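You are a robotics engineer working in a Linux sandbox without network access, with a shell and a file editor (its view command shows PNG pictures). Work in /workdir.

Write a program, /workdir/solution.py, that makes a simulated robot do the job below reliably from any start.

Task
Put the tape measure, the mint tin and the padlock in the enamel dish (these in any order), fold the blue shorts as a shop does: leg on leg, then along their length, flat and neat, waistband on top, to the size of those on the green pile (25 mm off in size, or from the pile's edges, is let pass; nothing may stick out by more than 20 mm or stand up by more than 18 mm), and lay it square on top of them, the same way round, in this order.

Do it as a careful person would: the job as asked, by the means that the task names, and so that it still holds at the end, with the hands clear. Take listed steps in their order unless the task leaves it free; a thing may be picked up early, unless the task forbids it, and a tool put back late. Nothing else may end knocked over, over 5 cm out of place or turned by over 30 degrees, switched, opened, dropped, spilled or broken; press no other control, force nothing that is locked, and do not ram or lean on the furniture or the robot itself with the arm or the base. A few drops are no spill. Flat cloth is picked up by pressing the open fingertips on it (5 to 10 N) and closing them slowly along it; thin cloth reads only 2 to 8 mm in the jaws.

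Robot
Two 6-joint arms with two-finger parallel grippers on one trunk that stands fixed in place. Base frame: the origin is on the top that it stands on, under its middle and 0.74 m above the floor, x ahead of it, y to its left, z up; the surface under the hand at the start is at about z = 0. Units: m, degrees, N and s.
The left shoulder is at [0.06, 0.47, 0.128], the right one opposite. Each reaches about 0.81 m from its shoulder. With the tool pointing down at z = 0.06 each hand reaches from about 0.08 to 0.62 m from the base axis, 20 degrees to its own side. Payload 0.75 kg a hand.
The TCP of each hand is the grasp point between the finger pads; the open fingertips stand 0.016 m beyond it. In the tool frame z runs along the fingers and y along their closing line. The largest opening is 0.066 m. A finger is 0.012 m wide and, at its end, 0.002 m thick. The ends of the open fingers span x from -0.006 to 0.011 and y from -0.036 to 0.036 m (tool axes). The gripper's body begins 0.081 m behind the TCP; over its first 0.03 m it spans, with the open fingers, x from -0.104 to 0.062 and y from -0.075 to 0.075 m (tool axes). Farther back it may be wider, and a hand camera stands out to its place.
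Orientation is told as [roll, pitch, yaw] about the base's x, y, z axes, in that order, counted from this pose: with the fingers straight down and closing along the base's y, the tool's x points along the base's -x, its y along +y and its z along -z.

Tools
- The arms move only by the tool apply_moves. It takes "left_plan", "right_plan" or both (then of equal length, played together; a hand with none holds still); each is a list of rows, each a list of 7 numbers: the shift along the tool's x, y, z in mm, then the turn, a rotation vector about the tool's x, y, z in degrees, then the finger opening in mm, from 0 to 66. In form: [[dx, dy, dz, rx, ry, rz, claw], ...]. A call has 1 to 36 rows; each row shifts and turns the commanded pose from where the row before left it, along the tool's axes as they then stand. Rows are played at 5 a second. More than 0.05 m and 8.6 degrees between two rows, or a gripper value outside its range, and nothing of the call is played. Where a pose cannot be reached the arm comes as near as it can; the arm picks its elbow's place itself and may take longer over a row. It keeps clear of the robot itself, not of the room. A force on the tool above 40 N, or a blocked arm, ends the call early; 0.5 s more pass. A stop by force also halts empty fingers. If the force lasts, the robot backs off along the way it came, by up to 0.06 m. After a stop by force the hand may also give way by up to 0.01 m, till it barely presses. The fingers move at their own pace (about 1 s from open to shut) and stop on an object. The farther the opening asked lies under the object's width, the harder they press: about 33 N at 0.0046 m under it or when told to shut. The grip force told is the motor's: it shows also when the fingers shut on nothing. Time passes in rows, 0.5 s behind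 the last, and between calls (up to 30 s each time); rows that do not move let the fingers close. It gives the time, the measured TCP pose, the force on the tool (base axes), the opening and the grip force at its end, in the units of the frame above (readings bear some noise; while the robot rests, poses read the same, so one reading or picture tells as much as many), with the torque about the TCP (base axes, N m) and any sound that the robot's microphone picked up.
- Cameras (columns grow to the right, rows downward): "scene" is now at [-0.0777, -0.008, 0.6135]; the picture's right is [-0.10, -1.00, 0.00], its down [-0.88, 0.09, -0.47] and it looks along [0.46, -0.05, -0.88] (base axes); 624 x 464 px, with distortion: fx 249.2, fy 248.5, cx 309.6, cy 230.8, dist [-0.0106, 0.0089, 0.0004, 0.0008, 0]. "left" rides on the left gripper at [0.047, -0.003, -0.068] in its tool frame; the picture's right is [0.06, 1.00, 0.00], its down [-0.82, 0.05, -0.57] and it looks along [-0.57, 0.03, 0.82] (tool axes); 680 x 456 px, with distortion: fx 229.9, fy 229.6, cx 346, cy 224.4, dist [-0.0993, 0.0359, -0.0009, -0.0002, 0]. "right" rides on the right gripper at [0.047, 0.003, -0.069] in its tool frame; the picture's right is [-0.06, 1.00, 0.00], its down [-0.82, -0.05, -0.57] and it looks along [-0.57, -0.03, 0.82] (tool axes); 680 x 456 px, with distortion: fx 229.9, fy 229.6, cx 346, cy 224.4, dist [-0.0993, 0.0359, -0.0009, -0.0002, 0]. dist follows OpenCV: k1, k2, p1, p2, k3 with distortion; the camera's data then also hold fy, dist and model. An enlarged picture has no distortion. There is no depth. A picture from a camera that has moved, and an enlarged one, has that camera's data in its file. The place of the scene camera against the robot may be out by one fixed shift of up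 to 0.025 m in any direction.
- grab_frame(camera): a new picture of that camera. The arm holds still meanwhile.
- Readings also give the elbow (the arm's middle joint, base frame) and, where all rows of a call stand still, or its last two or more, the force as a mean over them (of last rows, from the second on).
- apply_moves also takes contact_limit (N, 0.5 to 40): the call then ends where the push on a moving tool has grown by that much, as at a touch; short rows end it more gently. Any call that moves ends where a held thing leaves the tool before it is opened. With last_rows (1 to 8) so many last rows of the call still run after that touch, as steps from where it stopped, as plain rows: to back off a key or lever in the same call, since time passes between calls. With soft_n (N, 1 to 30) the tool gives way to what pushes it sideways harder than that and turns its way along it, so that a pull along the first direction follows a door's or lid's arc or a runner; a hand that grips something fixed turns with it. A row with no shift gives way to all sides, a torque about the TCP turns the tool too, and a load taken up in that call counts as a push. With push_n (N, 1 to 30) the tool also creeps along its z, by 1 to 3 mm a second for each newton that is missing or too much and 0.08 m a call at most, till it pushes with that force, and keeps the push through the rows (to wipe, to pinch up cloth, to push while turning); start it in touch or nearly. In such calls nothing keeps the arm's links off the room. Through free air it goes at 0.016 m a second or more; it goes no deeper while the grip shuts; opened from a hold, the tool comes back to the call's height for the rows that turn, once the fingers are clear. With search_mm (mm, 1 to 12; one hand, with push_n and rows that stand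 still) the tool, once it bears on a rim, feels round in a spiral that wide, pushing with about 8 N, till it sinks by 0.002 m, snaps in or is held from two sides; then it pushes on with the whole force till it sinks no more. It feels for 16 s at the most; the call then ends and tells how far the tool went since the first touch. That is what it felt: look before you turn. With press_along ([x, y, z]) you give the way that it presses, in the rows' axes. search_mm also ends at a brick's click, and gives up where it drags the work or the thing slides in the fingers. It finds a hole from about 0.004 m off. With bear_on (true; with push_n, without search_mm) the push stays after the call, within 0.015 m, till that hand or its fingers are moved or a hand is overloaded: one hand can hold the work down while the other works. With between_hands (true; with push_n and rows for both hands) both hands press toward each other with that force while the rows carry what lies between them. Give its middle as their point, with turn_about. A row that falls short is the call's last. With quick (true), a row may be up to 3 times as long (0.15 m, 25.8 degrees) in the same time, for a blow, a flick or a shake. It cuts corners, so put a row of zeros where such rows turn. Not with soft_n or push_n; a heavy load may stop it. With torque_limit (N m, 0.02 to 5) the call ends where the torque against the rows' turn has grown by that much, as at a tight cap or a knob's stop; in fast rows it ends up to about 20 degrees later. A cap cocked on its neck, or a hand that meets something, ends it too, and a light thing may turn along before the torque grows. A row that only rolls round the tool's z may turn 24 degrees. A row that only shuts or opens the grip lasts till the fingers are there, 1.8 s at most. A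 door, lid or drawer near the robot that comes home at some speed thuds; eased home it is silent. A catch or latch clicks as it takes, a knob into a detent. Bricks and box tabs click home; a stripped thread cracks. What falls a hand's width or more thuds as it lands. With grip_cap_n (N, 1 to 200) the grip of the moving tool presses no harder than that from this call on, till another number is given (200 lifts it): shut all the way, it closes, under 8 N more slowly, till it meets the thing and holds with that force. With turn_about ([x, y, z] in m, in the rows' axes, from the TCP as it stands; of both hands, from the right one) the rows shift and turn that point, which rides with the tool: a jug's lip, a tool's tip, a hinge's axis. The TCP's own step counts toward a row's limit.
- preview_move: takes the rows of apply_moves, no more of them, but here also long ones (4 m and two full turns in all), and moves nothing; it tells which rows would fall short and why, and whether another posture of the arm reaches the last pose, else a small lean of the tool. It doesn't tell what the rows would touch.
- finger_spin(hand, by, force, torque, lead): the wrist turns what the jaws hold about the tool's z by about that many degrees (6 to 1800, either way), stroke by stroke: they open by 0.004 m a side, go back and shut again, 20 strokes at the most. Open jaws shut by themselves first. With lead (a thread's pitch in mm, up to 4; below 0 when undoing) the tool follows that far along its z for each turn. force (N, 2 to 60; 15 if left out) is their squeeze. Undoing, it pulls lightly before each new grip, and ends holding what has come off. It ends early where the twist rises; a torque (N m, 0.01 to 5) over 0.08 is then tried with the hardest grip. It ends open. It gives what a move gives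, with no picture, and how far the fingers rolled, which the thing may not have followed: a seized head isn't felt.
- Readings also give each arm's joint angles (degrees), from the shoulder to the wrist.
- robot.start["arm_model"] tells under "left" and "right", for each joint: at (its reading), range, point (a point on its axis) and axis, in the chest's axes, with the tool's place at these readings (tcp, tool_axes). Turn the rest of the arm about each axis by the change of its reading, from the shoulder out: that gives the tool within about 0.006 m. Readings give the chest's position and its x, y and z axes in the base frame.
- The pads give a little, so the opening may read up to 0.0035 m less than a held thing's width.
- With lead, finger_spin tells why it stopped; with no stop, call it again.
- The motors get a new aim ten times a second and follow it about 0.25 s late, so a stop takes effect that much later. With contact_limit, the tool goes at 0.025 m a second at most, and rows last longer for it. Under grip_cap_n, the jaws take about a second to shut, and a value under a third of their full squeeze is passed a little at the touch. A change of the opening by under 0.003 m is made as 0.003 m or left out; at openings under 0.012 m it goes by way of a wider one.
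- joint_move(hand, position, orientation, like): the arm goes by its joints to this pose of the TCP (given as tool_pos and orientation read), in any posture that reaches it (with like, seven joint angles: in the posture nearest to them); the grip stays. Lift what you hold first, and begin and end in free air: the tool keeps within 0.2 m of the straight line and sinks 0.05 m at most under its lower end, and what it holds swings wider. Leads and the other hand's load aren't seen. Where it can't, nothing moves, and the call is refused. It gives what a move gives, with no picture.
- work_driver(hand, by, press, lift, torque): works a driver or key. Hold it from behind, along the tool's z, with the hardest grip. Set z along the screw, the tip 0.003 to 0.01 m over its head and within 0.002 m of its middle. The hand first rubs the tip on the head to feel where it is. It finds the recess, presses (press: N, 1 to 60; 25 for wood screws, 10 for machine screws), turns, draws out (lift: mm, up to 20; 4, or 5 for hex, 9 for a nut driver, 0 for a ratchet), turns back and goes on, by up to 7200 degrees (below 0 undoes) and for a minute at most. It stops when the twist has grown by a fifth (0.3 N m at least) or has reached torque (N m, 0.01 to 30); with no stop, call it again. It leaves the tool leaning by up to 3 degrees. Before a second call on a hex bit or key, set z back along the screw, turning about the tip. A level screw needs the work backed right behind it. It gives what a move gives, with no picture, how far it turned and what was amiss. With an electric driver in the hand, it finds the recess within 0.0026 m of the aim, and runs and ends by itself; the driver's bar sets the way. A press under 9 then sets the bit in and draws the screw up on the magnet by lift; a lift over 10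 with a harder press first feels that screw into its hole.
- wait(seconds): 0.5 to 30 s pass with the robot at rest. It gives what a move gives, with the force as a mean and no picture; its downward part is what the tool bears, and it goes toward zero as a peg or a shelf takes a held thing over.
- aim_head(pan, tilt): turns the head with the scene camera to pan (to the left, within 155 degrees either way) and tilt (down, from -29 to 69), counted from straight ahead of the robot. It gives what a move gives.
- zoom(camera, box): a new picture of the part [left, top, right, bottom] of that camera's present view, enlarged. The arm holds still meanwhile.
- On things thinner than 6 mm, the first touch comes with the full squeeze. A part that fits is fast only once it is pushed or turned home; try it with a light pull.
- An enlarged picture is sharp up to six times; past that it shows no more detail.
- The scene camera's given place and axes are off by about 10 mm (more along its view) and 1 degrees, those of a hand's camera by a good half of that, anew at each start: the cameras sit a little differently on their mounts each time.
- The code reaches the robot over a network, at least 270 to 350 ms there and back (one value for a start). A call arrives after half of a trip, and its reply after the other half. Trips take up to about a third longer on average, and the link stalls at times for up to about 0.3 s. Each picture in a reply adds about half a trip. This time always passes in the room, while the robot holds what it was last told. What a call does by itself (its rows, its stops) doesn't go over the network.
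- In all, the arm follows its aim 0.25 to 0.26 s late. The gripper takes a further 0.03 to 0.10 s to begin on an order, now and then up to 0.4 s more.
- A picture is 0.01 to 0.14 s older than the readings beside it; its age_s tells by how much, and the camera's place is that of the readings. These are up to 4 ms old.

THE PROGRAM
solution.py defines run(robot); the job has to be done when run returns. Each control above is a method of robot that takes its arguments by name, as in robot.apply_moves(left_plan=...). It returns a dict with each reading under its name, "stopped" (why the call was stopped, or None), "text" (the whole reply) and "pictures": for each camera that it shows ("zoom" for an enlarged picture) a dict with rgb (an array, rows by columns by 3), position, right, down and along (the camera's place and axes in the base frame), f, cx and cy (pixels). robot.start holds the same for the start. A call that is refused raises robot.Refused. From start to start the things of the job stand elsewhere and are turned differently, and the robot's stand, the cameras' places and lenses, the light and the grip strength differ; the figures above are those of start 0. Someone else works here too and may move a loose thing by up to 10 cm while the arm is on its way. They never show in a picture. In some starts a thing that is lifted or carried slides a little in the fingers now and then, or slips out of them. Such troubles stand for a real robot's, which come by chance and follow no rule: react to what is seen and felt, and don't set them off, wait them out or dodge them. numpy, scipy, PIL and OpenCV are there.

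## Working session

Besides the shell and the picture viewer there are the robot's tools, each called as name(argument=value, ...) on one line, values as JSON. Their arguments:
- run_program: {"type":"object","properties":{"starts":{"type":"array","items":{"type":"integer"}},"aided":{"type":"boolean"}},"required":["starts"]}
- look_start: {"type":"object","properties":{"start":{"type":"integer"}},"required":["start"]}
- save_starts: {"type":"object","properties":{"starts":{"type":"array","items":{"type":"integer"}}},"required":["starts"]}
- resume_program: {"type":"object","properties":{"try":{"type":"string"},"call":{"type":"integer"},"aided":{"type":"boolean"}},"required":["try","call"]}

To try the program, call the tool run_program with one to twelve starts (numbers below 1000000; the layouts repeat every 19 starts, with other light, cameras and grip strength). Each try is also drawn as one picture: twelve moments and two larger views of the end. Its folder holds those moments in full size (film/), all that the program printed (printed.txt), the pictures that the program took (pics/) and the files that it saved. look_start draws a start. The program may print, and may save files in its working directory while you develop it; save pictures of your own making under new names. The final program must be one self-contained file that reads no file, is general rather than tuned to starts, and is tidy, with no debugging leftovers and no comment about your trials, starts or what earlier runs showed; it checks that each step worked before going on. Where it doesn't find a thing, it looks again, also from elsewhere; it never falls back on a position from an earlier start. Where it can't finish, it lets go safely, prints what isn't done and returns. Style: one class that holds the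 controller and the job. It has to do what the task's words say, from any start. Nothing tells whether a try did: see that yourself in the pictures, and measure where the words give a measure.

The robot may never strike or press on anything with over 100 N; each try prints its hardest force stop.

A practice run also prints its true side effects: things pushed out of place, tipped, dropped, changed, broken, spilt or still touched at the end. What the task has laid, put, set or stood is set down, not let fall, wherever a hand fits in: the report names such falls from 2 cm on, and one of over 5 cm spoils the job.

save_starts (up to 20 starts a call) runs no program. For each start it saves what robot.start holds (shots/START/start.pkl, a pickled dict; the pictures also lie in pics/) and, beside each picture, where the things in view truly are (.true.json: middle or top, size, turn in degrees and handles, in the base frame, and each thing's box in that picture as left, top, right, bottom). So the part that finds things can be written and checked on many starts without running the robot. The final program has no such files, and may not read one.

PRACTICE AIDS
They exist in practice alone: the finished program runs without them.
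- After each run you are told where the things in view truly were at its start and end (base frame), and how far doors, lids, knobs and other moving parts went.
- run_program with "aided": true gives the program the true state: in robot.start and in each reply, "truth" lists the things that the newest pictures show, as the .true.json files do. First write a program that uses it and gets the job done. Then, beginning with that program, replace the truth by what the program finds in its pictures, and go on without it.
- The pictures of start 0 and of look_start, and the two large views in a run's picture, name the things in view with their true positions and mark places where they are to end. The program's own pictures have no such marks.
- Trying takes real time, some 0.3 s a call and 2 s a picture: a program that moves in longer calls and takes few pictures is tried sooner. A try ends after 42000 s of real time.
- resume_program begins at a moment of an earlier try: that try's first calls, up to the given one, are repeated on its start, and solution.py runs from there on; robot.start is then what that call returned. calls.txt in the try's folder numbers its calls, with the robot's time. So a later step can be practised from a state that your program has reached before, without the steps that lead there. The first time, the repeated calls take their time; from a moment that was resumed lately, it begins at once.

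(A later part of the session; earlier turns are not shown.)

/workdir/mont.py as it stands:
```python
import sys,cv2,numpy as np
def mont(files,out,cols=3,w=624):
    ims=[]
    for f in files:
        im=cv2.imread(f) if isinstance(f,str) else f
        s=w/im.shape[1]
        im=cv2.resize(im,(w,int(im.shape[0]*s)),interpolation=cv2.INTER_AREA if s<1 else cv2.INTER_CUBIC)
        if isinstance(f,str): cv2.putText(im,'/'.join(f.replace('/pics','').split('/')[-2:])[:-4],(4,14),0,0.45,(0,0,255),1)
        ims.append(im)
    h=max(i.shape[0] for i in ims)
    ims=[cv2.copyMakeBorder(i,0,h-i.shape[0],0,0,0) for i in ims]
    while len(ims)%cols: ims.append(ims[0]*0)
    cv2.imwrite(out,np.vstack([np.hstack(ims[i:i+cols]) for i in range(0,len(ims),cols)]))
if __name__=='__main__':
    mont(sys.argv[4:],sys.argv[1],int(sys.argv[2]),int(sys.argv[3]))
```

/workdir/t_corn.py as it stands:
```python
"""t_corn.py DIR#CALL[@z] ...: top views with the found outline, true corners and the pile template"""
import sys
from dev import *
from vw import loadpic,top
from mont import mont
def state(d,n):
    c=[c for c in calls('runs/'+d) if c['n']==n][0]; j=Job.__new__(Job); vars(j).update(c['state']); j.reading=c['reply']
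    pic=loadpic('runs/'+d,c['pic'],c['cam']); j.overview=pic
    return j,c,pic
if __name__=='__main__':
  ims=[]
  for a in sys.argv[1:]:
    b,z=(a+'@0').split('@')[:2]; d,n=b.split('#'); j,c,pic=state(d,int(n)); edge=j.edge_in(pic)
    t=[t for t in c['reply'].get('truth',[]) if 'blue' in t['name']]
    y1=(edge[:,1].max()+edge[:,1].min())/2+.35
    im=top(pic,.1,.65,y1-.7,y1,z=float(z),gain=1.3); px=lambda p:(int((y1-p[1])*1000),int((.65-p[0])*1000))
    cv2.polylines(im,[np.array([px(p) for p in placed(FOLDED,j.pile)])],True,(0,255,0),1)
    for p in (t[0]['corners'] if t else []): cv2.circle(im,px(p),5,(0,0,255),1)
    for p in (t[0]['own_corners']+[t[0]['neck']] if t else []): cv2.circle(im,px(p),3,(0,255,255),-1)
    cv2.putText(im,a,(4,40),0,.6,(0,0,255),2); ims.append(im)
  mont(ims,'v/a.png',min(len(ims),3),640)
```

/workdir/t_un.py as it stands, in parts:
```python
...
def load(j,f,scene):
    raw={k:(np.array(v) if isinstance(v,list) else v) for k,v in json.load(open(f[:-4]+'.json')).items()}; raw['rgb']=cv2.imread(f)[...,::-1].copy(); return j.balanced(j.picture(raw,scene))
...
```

```bash
cd /workdir; ls; cat t_un.py; cat t_last.py; ls runs 2>/dev/null | tail
```

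```text
__pycache__
brief.sh
build.sh
cal1.py
dev.py
e1.py
e34a.py
e34b.py
e34c.py
e34d.py
e34e.py
e34f.py
e35a.py
e36a.py
e41a.py
e44.py
e45.py
e46.py
e47.py
e48.py
ed.py
ends045.txt
ends052.txt
film.py
job.py
lab1.py
lab10.py
lab11.py
lab12.py
lab13.py
lab14.py
lab2.py
lab3.py
lab4.py
lab5.py
lab6.py
lab7.py
lab8.py
lab9.py
layouts.json
lib0.py
mont.py
pick.py
pics
runs
shots
show.sh
sim
sol007.py
sol011.py
sol012.py
sol015.py
sol033.py
sol034.py
sol035.py
sol036.py
sol039.py
sol041.py
sol044.py
solution.py
solution_045.py
solution_052.py
src
src_011
src_015
src_024
src_029
src_032
src_033
src_034
src_035
src_036
src_037
src_039
src_040
src_041
src_044
src_045
src_052
src_059
start0
t_band.py
t_band2.py
t_corn.py
t_dish.py
t_end.py
t_f1.py
t_f2.py
t_face.py
t_far.py
t_fric.py
t_grip.py
t_h.py
t_h2.py
t_h3.py
t_heap.py
t_holds.py
t_home.py
t_k.py
t_last.py
t_meas.py
t_mid.py
t_ol.py
t_p2.py
t_pf.py
t_pinch.py
t_pk.py
t_pl.py
t_pl2.py
t_pl3.py
t_pl4.py
t_pm.py
t_poly.py
t_push.py
t_rel.py
t_rim.py
t_round.py
t_sk2.py
t_sk3.py
t_skew.py
t_sky.py
t_slack.py
t_st.py
t_str.py
t_things.py
t_trip.sh
t_un.py
t_up.py
t_w.py
t_wc.py
t_wid.py
t_z.py
v
vw.py
"""t_un.py RUN: measures of an unaided run from endsRUN.txt and the program's own pictures"""
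import sys,glob,json,re
from job import *
from mont import mont
from t_h2 import show
from vw import J0
run=sys.argv[1]; ims=[]; tops=[]
def load(j,f,scene):
    raw={k:(np.array(v) if isinstance(v,list) else v) for k,v in json.load(open(f[:-4]+'.json')).items()}; raw['rgb']=cv2.imread(f)[...,::-1].copy(); return j.balanced(j.picture(raw,scene))
for line in open(f'ends{run}.txt'):
    s,*v=line.split(); v=np.array(v,float); pts=v[:15].reshape(5,3); g=v[15:18]
    P=(g[:2]-turned((.139,.1585),g[2]-90),g[2]-90); own=(1000*within(pts[:,:2],P)).round().astype(int)
    fs=sorted(glob.glob(f'runs/{run}_start{s}/pics/*.png'),key=lambda f:int(f.split('/')[-1].split('_')[0])); k=max(i for i,f in enumerate(fs) if f.endswith('right.png'))
    j=J0(np.zeros(6)); pic=load(j,fs[k+1],False); fr=load(j,fs[k],False); yaw=bearing(-fr['axes'][0])+3
    j.pile=(pic['position'][:2]+turned((-.133,.352),yaw),yaw); im,u=show(j,pic); h=j.skyline(pic)
    print(s,'hems',own[:2].tolist(),'waist',own[2:4].tolist(),'neck',own[4].tolist(),'z',(1000*pts[:,2]).astype(int).tolist(),'side view ~%.4f u %.2f'%(h,u))
    cv2.putText(im,f'{s} ~{h:.4f}',(4,20),0,.7,(0,0,255),2); ims.append(im)
mont(ims,'v/a.png',4,480)
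"""t_last.py RUN starts..: the program's last top view of the packet (check_pile)"""
import sys,glob,cv2
from mont import mont
ims=[]
for s in sys.argv[2:]:
    fs=sorted(glob.glob(f'runs/{sys.argv[1]}_start{s}/pics/*.png'),key=lambda f:int(f.split('/')[-1].split('_')[0])); k=max(i for i,f in enumerate(fs) if f.endswith('left.png'))
    im=cv2.imread(fs[k-1]); im=cv2.resize(im,(620,int(620*im.shape[0]/im.shape[1]))); cv2.putText(im,s,(4,30),0,1,(0,0,255),2); ims.append(im)
mont(ims,'v/a.png',4,490)
059_start237
059_start238
059_start239
059_start240
059_start241
059_start242
059_start243
059_start244
059_start245
059_start246
```

```bash
cd /workdir; export OMP_NUM_THREADS=1; cat > ends059.txt <<'E'
235 .282 .503 .033 .276 .53 .043 .209 .388 .044 .221 .393 .062 .216 .221 .038 .34 .385 96
236 .363 .728 .044 .386 .714 .015 .243 .626 .055 .258 .617 .034 .19 .481 .043 .364 .56 80
237 .332 .751 .043 .333 .727 .033 .237 .624 .052 .227 .626 .042 .223 .468 .055 .364 .59 88
238 .376 .573 .034 .425 .601 .042 .272 .474 .036 .295 .51 .05 .209 .35 .056 .39 .441 68
239 .283 .641 .033 .3 .654 .035 .228 .519 .035 .242 .519 .064 .251 .352 .05 .367 .505 94
240 .244 .575 .034 .245 .603 .038 .213 .434 .045 .208 .441 .058 .249 .298 .041 .327 .475 112
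241 .246 .617 .032 .229 .598 .04 .222 .474 .038 .215 .486 .04 .255 .307 .039 .334 .483 110
242 .302 .649 .034 .373 .715 .028 .31 .549 .061 .239 .541 .043 .251 .369 .038 .369 .547 97
243 .264 .557 .033 .259 .593 .035 .219 .453 .049 .221 .43 .057 .239 .286 .036 .34 .447 102
244 .319 .663 .033 .312 .672 .051 .236 .57 .034 .244 .587 .043 .216 .404 .048 .357 .523 82
245 .253 .596 .033 .242 .595 .049 .199 .46 .043 .203 .463 .052 .246 .285 .037 .336 .467 102
246 .292 .609 .039 .271 .576 .04 .195 .452 .041 .198 .449 .059 .221 .284 .043 .326 .452 101
E
python3 t_un.py 059; cp v/a.png v/side059.png; python3 t_last.py 059 235 236 237 238 239 240 241 242 243 244 245 246; cp v/a.png v/top059.png; python3 - <<'E'
import json,numpy as np
L=json.load(open('layouts.json'))
for l in open('ends059.txt'):
    v=l.split(); s=int(v[0]); g=np.array(v[-3:],float); h=L[str(s%19)]['pile']
    print(s,h,'moved mm',round(1000*np.hypot(g[0]-h[0],g[1]-h[1])),'turn',round(g[2]-90-h[2],1))
E
```

```text
235 hems [[94, 282], [91, 309]] waist [[9, 175], [21, 179]] neck [-1, 8] z [33, 43, 44, 62, 38] side view ~0.0580 u 0.22
236 hems [[109, 324], [134, 314]] waist [[8, 202], [25, 196]] neck [-19, 50] z [44, 15, 55, 34, 43] side view ~0.0551 u 0.10
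237 hems [[101, 318], [103, 294]] waist [[11, 188], [1, 190]] neck [2, 32] z [43, 33, 52, 42, 55] side view ~0.0580 u 0.21
238 hems [[77, 276], [112, 320]] waist [[17, 145], [25, 187]] neck [5, 6] z [34, 42, 36, 50, 56] side view ~0.0535 u 0.10
239 hems [[65, 300], [83, 312]] waist [[1, 182], [15, 181]] neck [13, 14] z [33, 35, 35, 64, 50] side view ~0.0599 u 0.09
240 hems [[100, 282], [111, 308]] waist [[18, 163], [16, 172]] neck [0, 24] z [34, 38, 45, 58, 41] side view ~0.0601 u 0.13
241 hems [[102, 315], [80, 302]] waist [[31, 188], [28, 202]] neck [5, 20] z [32, 40, 38, 40, 39] side view ~0.0583 u 0.24
242 hems [[85, 268], [163, 325]] waist [[81, 168], [9, 168]] neck [0, -4] z [34, 28, 61, 43, 38] side view ~0.0599 u 0.09
243 hems [[88, 282], [90, 318]] waist [[22, 190], [19, 167]] neck [7, 22] z [33, 35, 49, 57, 36] side view ~0.0557 u 0.08
244 hems [[82, 292], [74, 300]] waist [[13, 188], [18, 206]] neck [16, 21] z [33, 51, 34, 43, 48] side view ~0.0571 u 0.15
245 hems [[85, 302], [74, 303]] waist [[4, 180], [8, 182]] neck [13, -1] z [33, 49, 43, 52, 37] side view ~0.0562 u 0.13
246 hems [[136, 319], [109, 291]] waist [[10, 183], [13, 180]] neck [4, 14] z [39, 40, 41, 59, 43] side view ~0.0595 u 0.05
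235 [0.347, 0.385, 7.0] moved mm 7 turn -1.0Traceback (most recent call last):
  File "<stdin>", line 5, in <module>
TypeError: 'NoneType' object is not subscriptable
```

View /workdir/v/top059.png

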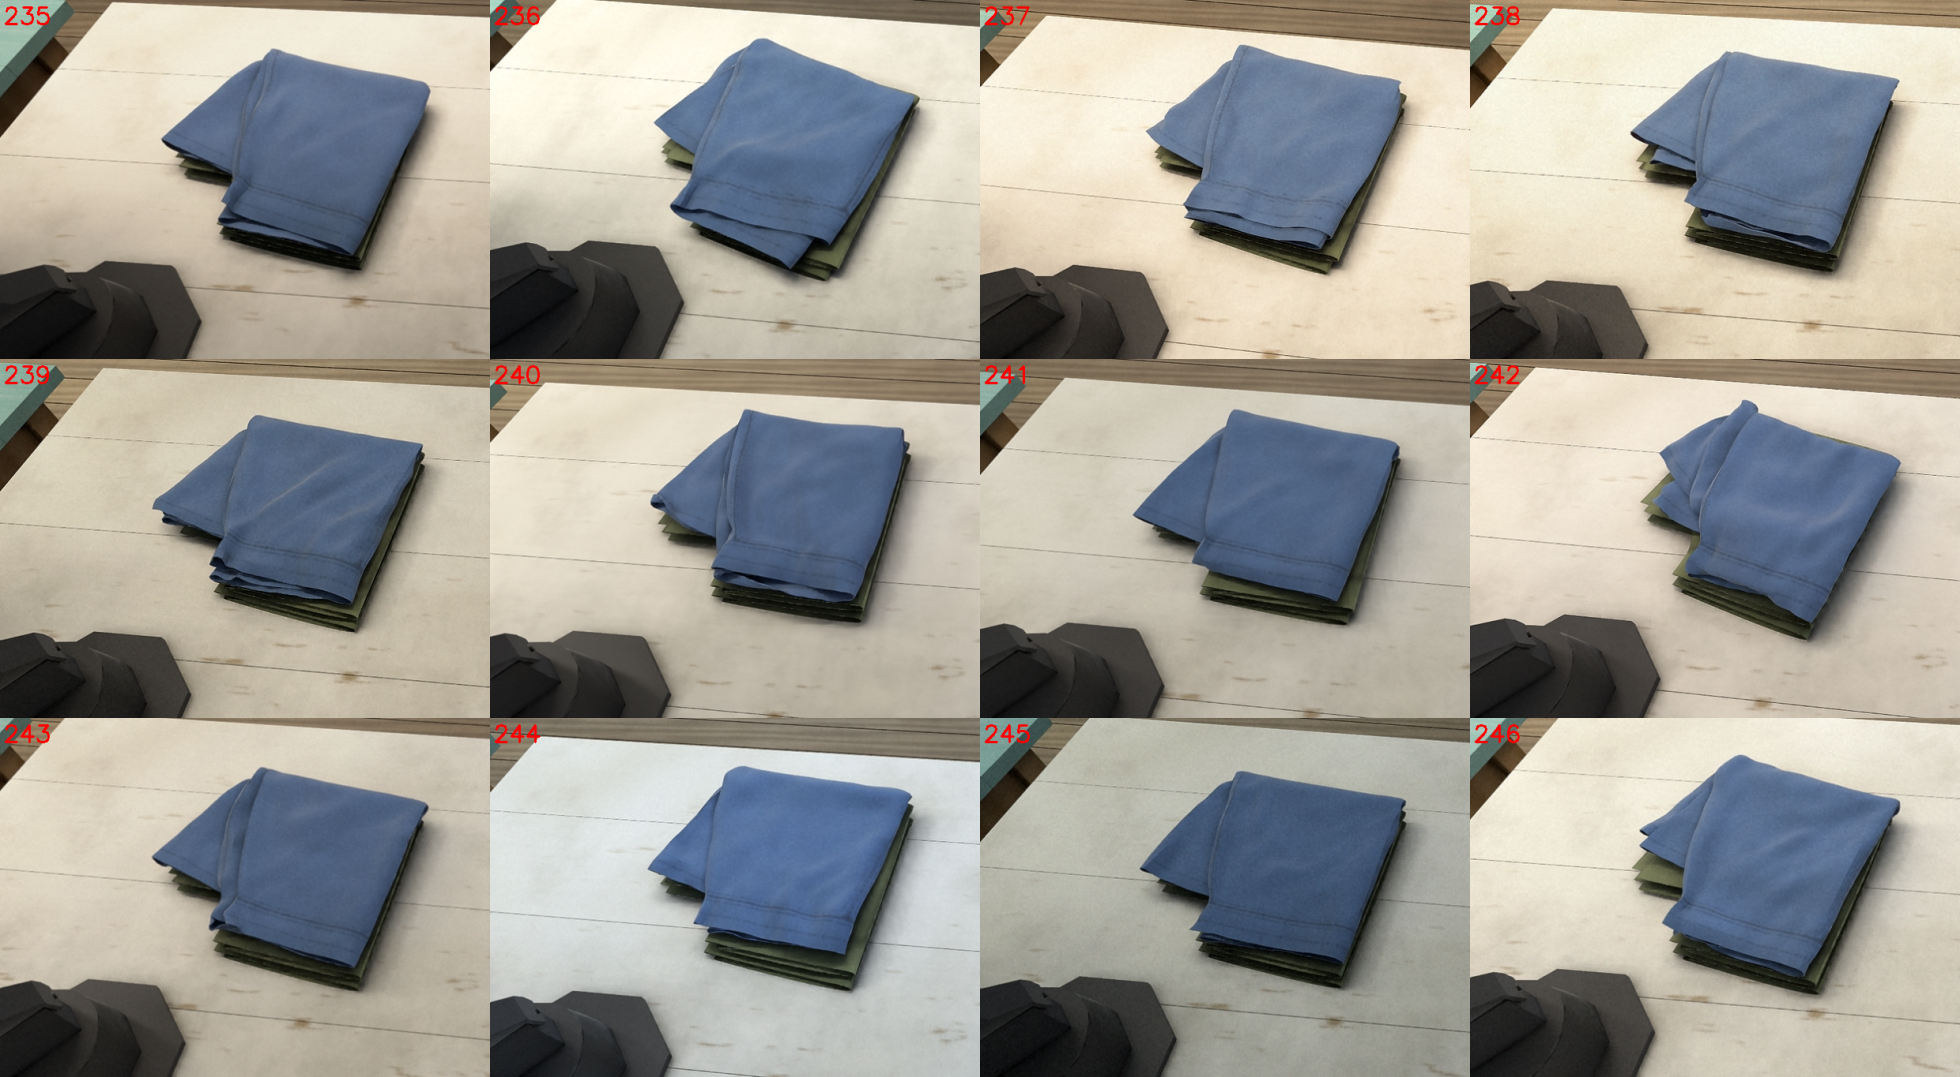

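View /workdir/v/side059.png

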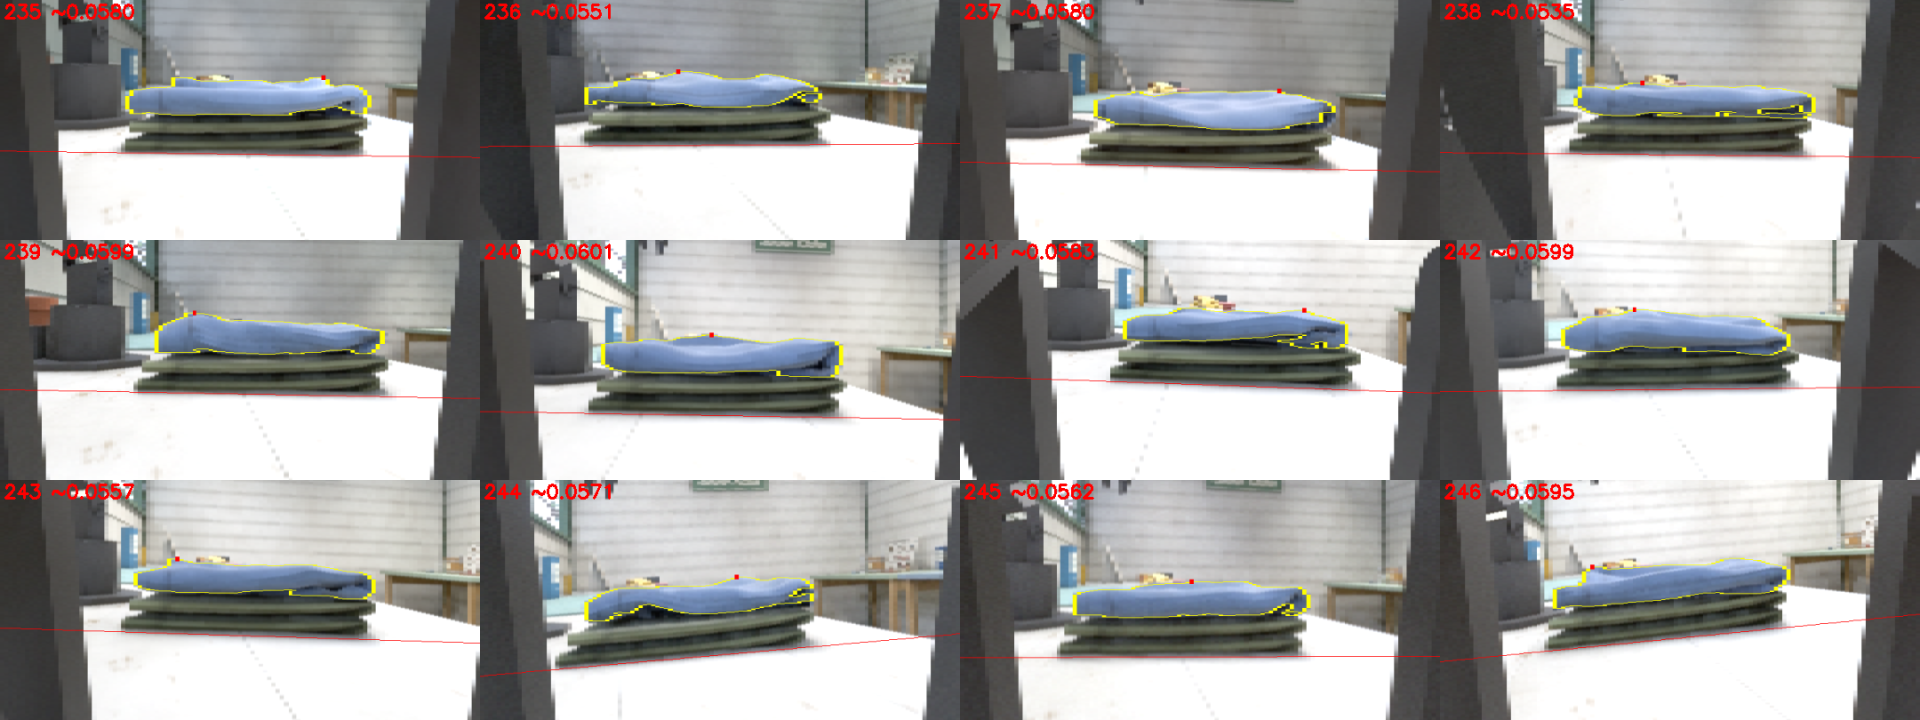

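```bash
cd /workdir; cat t_poly.py; cat layouts.json | head -c 1800
```

```text
import sys,glob,re
from t_corn import *
from vw import J0
for d in sorted(sum([glob.glob(f'runs/{a}_*') for a in sys.argv[1:]],[])):
    L=open(d+'/log.txt').read(); C={c['n']:c for c in calls(d)}; out=[]
    for m in list(re.finditer(r'#(\d+) overhang.*\n== overhang (\w+)',L))[:3]:
        c=C[int(m[1])]; j=J0(c['cam']); vars(j).update(c['state']); pic=loadpic(d,c['pic'],c['cam'])
        sh=outlines(colour_mask(pic['rgb'],'blue'))[0]; low,high=(within(on_plane(pic,sh,PILE_TOP+z),j.pile) for z in (.006,.016))
        o=np.minimum(*[[-depth_in(FOLDED,p) for p in pts] for pts in (low,high)]); k=o.argmax()
        b=[t for t in c['reply']['truth'] if 'blue' in t['name']][0]; g=max([t for t in c['reply']['truth'] if 'green' in t['name']],key=lambda t:t['centre'][2])
        P=(np.array(g['centre'][:2])-turned((.139,.1585),g['yaw']-90),g['yaw']-90); T=within(np.array(b['corners']+b['own_corners']+[b['neck']])[:,:2],P); to=[-depth_in(FOLDED,p) for p in T]
        out.append(f"{m[2][0]} {1000*o[k]:+.0f}@{1000*low[k,0]:.0f},{1000*low[k,1]:.0f} T{1000*max(to):+.0f} near {-1000*low[:,0].min():+.0f}/{-1000*T[:,0].min():+.0f} hem {1000*low[low[:,1]>.25,0].min():.0f}/{1000*T[4:6,0].min():.0f}")
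    if out: print(d[14:],' | '.join(out))
{"0": {"pile": [0.416, 0.495, 17.0], "dish": [0.31, -0.36, 90.0], "heap": [0.348, 0.095], "far": null}, "1": {"pile": [0.35, 0.453, 18.0], "dish": [0.327, -0.295, -171.0], "heap": [0.358, 0.049], "far": 0.604}, "2": {"pile": [0.366, 0.449, 11.0], "dish": [0.26, -0.31, 90.0], "heap": [0.354, 0.136], "far": 0.602}, "3": {"pile": [0.343, 0.541, 12.0], "dish": [0.26, -0.31, 90.0], "heap": [0.367, 0.13], "far": null}, "4": {"pile": [0.396, 0.553, -13.0], "dish": [0.31, -0.31, 90.0], "heap": [0.412, 0.06], "far": 0.652}, "5": {"pile": [0.335, 0.604, 8.0], "dish": [0.26, -0.31, 90.0], "heap": [0.337, 0.089], "far": null}, "6": {"pile": [0.372, 0.485, 7.0], "dish": [0.31, -0.36, 90.0], "heap": [0.378, 0.015], "far": null}, "7": {"pile": [0.347, 0.385, 7.0], "dish": [0.38, -0.334, -29.0], "heap": [0.337, 0.067], "far": 0.654}, "8": {"pile": null, "dish": [0.26, -0.31, 90.0], "heap": [0.299, 0.111], "far": null}, "9": {"pile": [0.361, 0.594, -2.0], "dish": [0.361, -0.381, 11.0], "heap": [0.312, 0.116], "far": 0.608}, "10": {"pile": [0.362, 0.445, -20.0], "dish": [0.392, -0.389, 81.0], "heap": [0.404, 0.053], "far": 0.656}, "11": {"pile": [0.355, 0.506, 3.0], "dish": [0.31, -0.36, 90.0], "heap": [0.385, 0.028], "far": 0.658}, "12": {"pile": [0.34, 0.474, 20.0], "dish": [0.334, -0.347, -180.0], "heap": [0.279, 0.11], "far": null}, "13": {"pile": [0.335, 0.487, 18.0], "dish": [0.26, -0.36, 90.0], "heap": [0.337, 0.065], "far": 0.6}, "14": {"pile": [0.36, 0.544, 2.0], "dish": [0.26, -0.31, 90.0], "heap": [0.225, 0.079], "far": 0.606}, "15": {"pile": [0.334, 0.439, 12.0], "dish": [0.31, -0.31, 90.0], "heap": [0.324, 0.136], "far": 0.652}, "16": {"pile": [0.344, 0.532, -3.0], "dish": [0.26, -0.31, 90.0], "heap": [0.282, 0.111], "far": 0.602}, "17":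 {"pile": [0.331, 0.466, 11.0], "dish"
```

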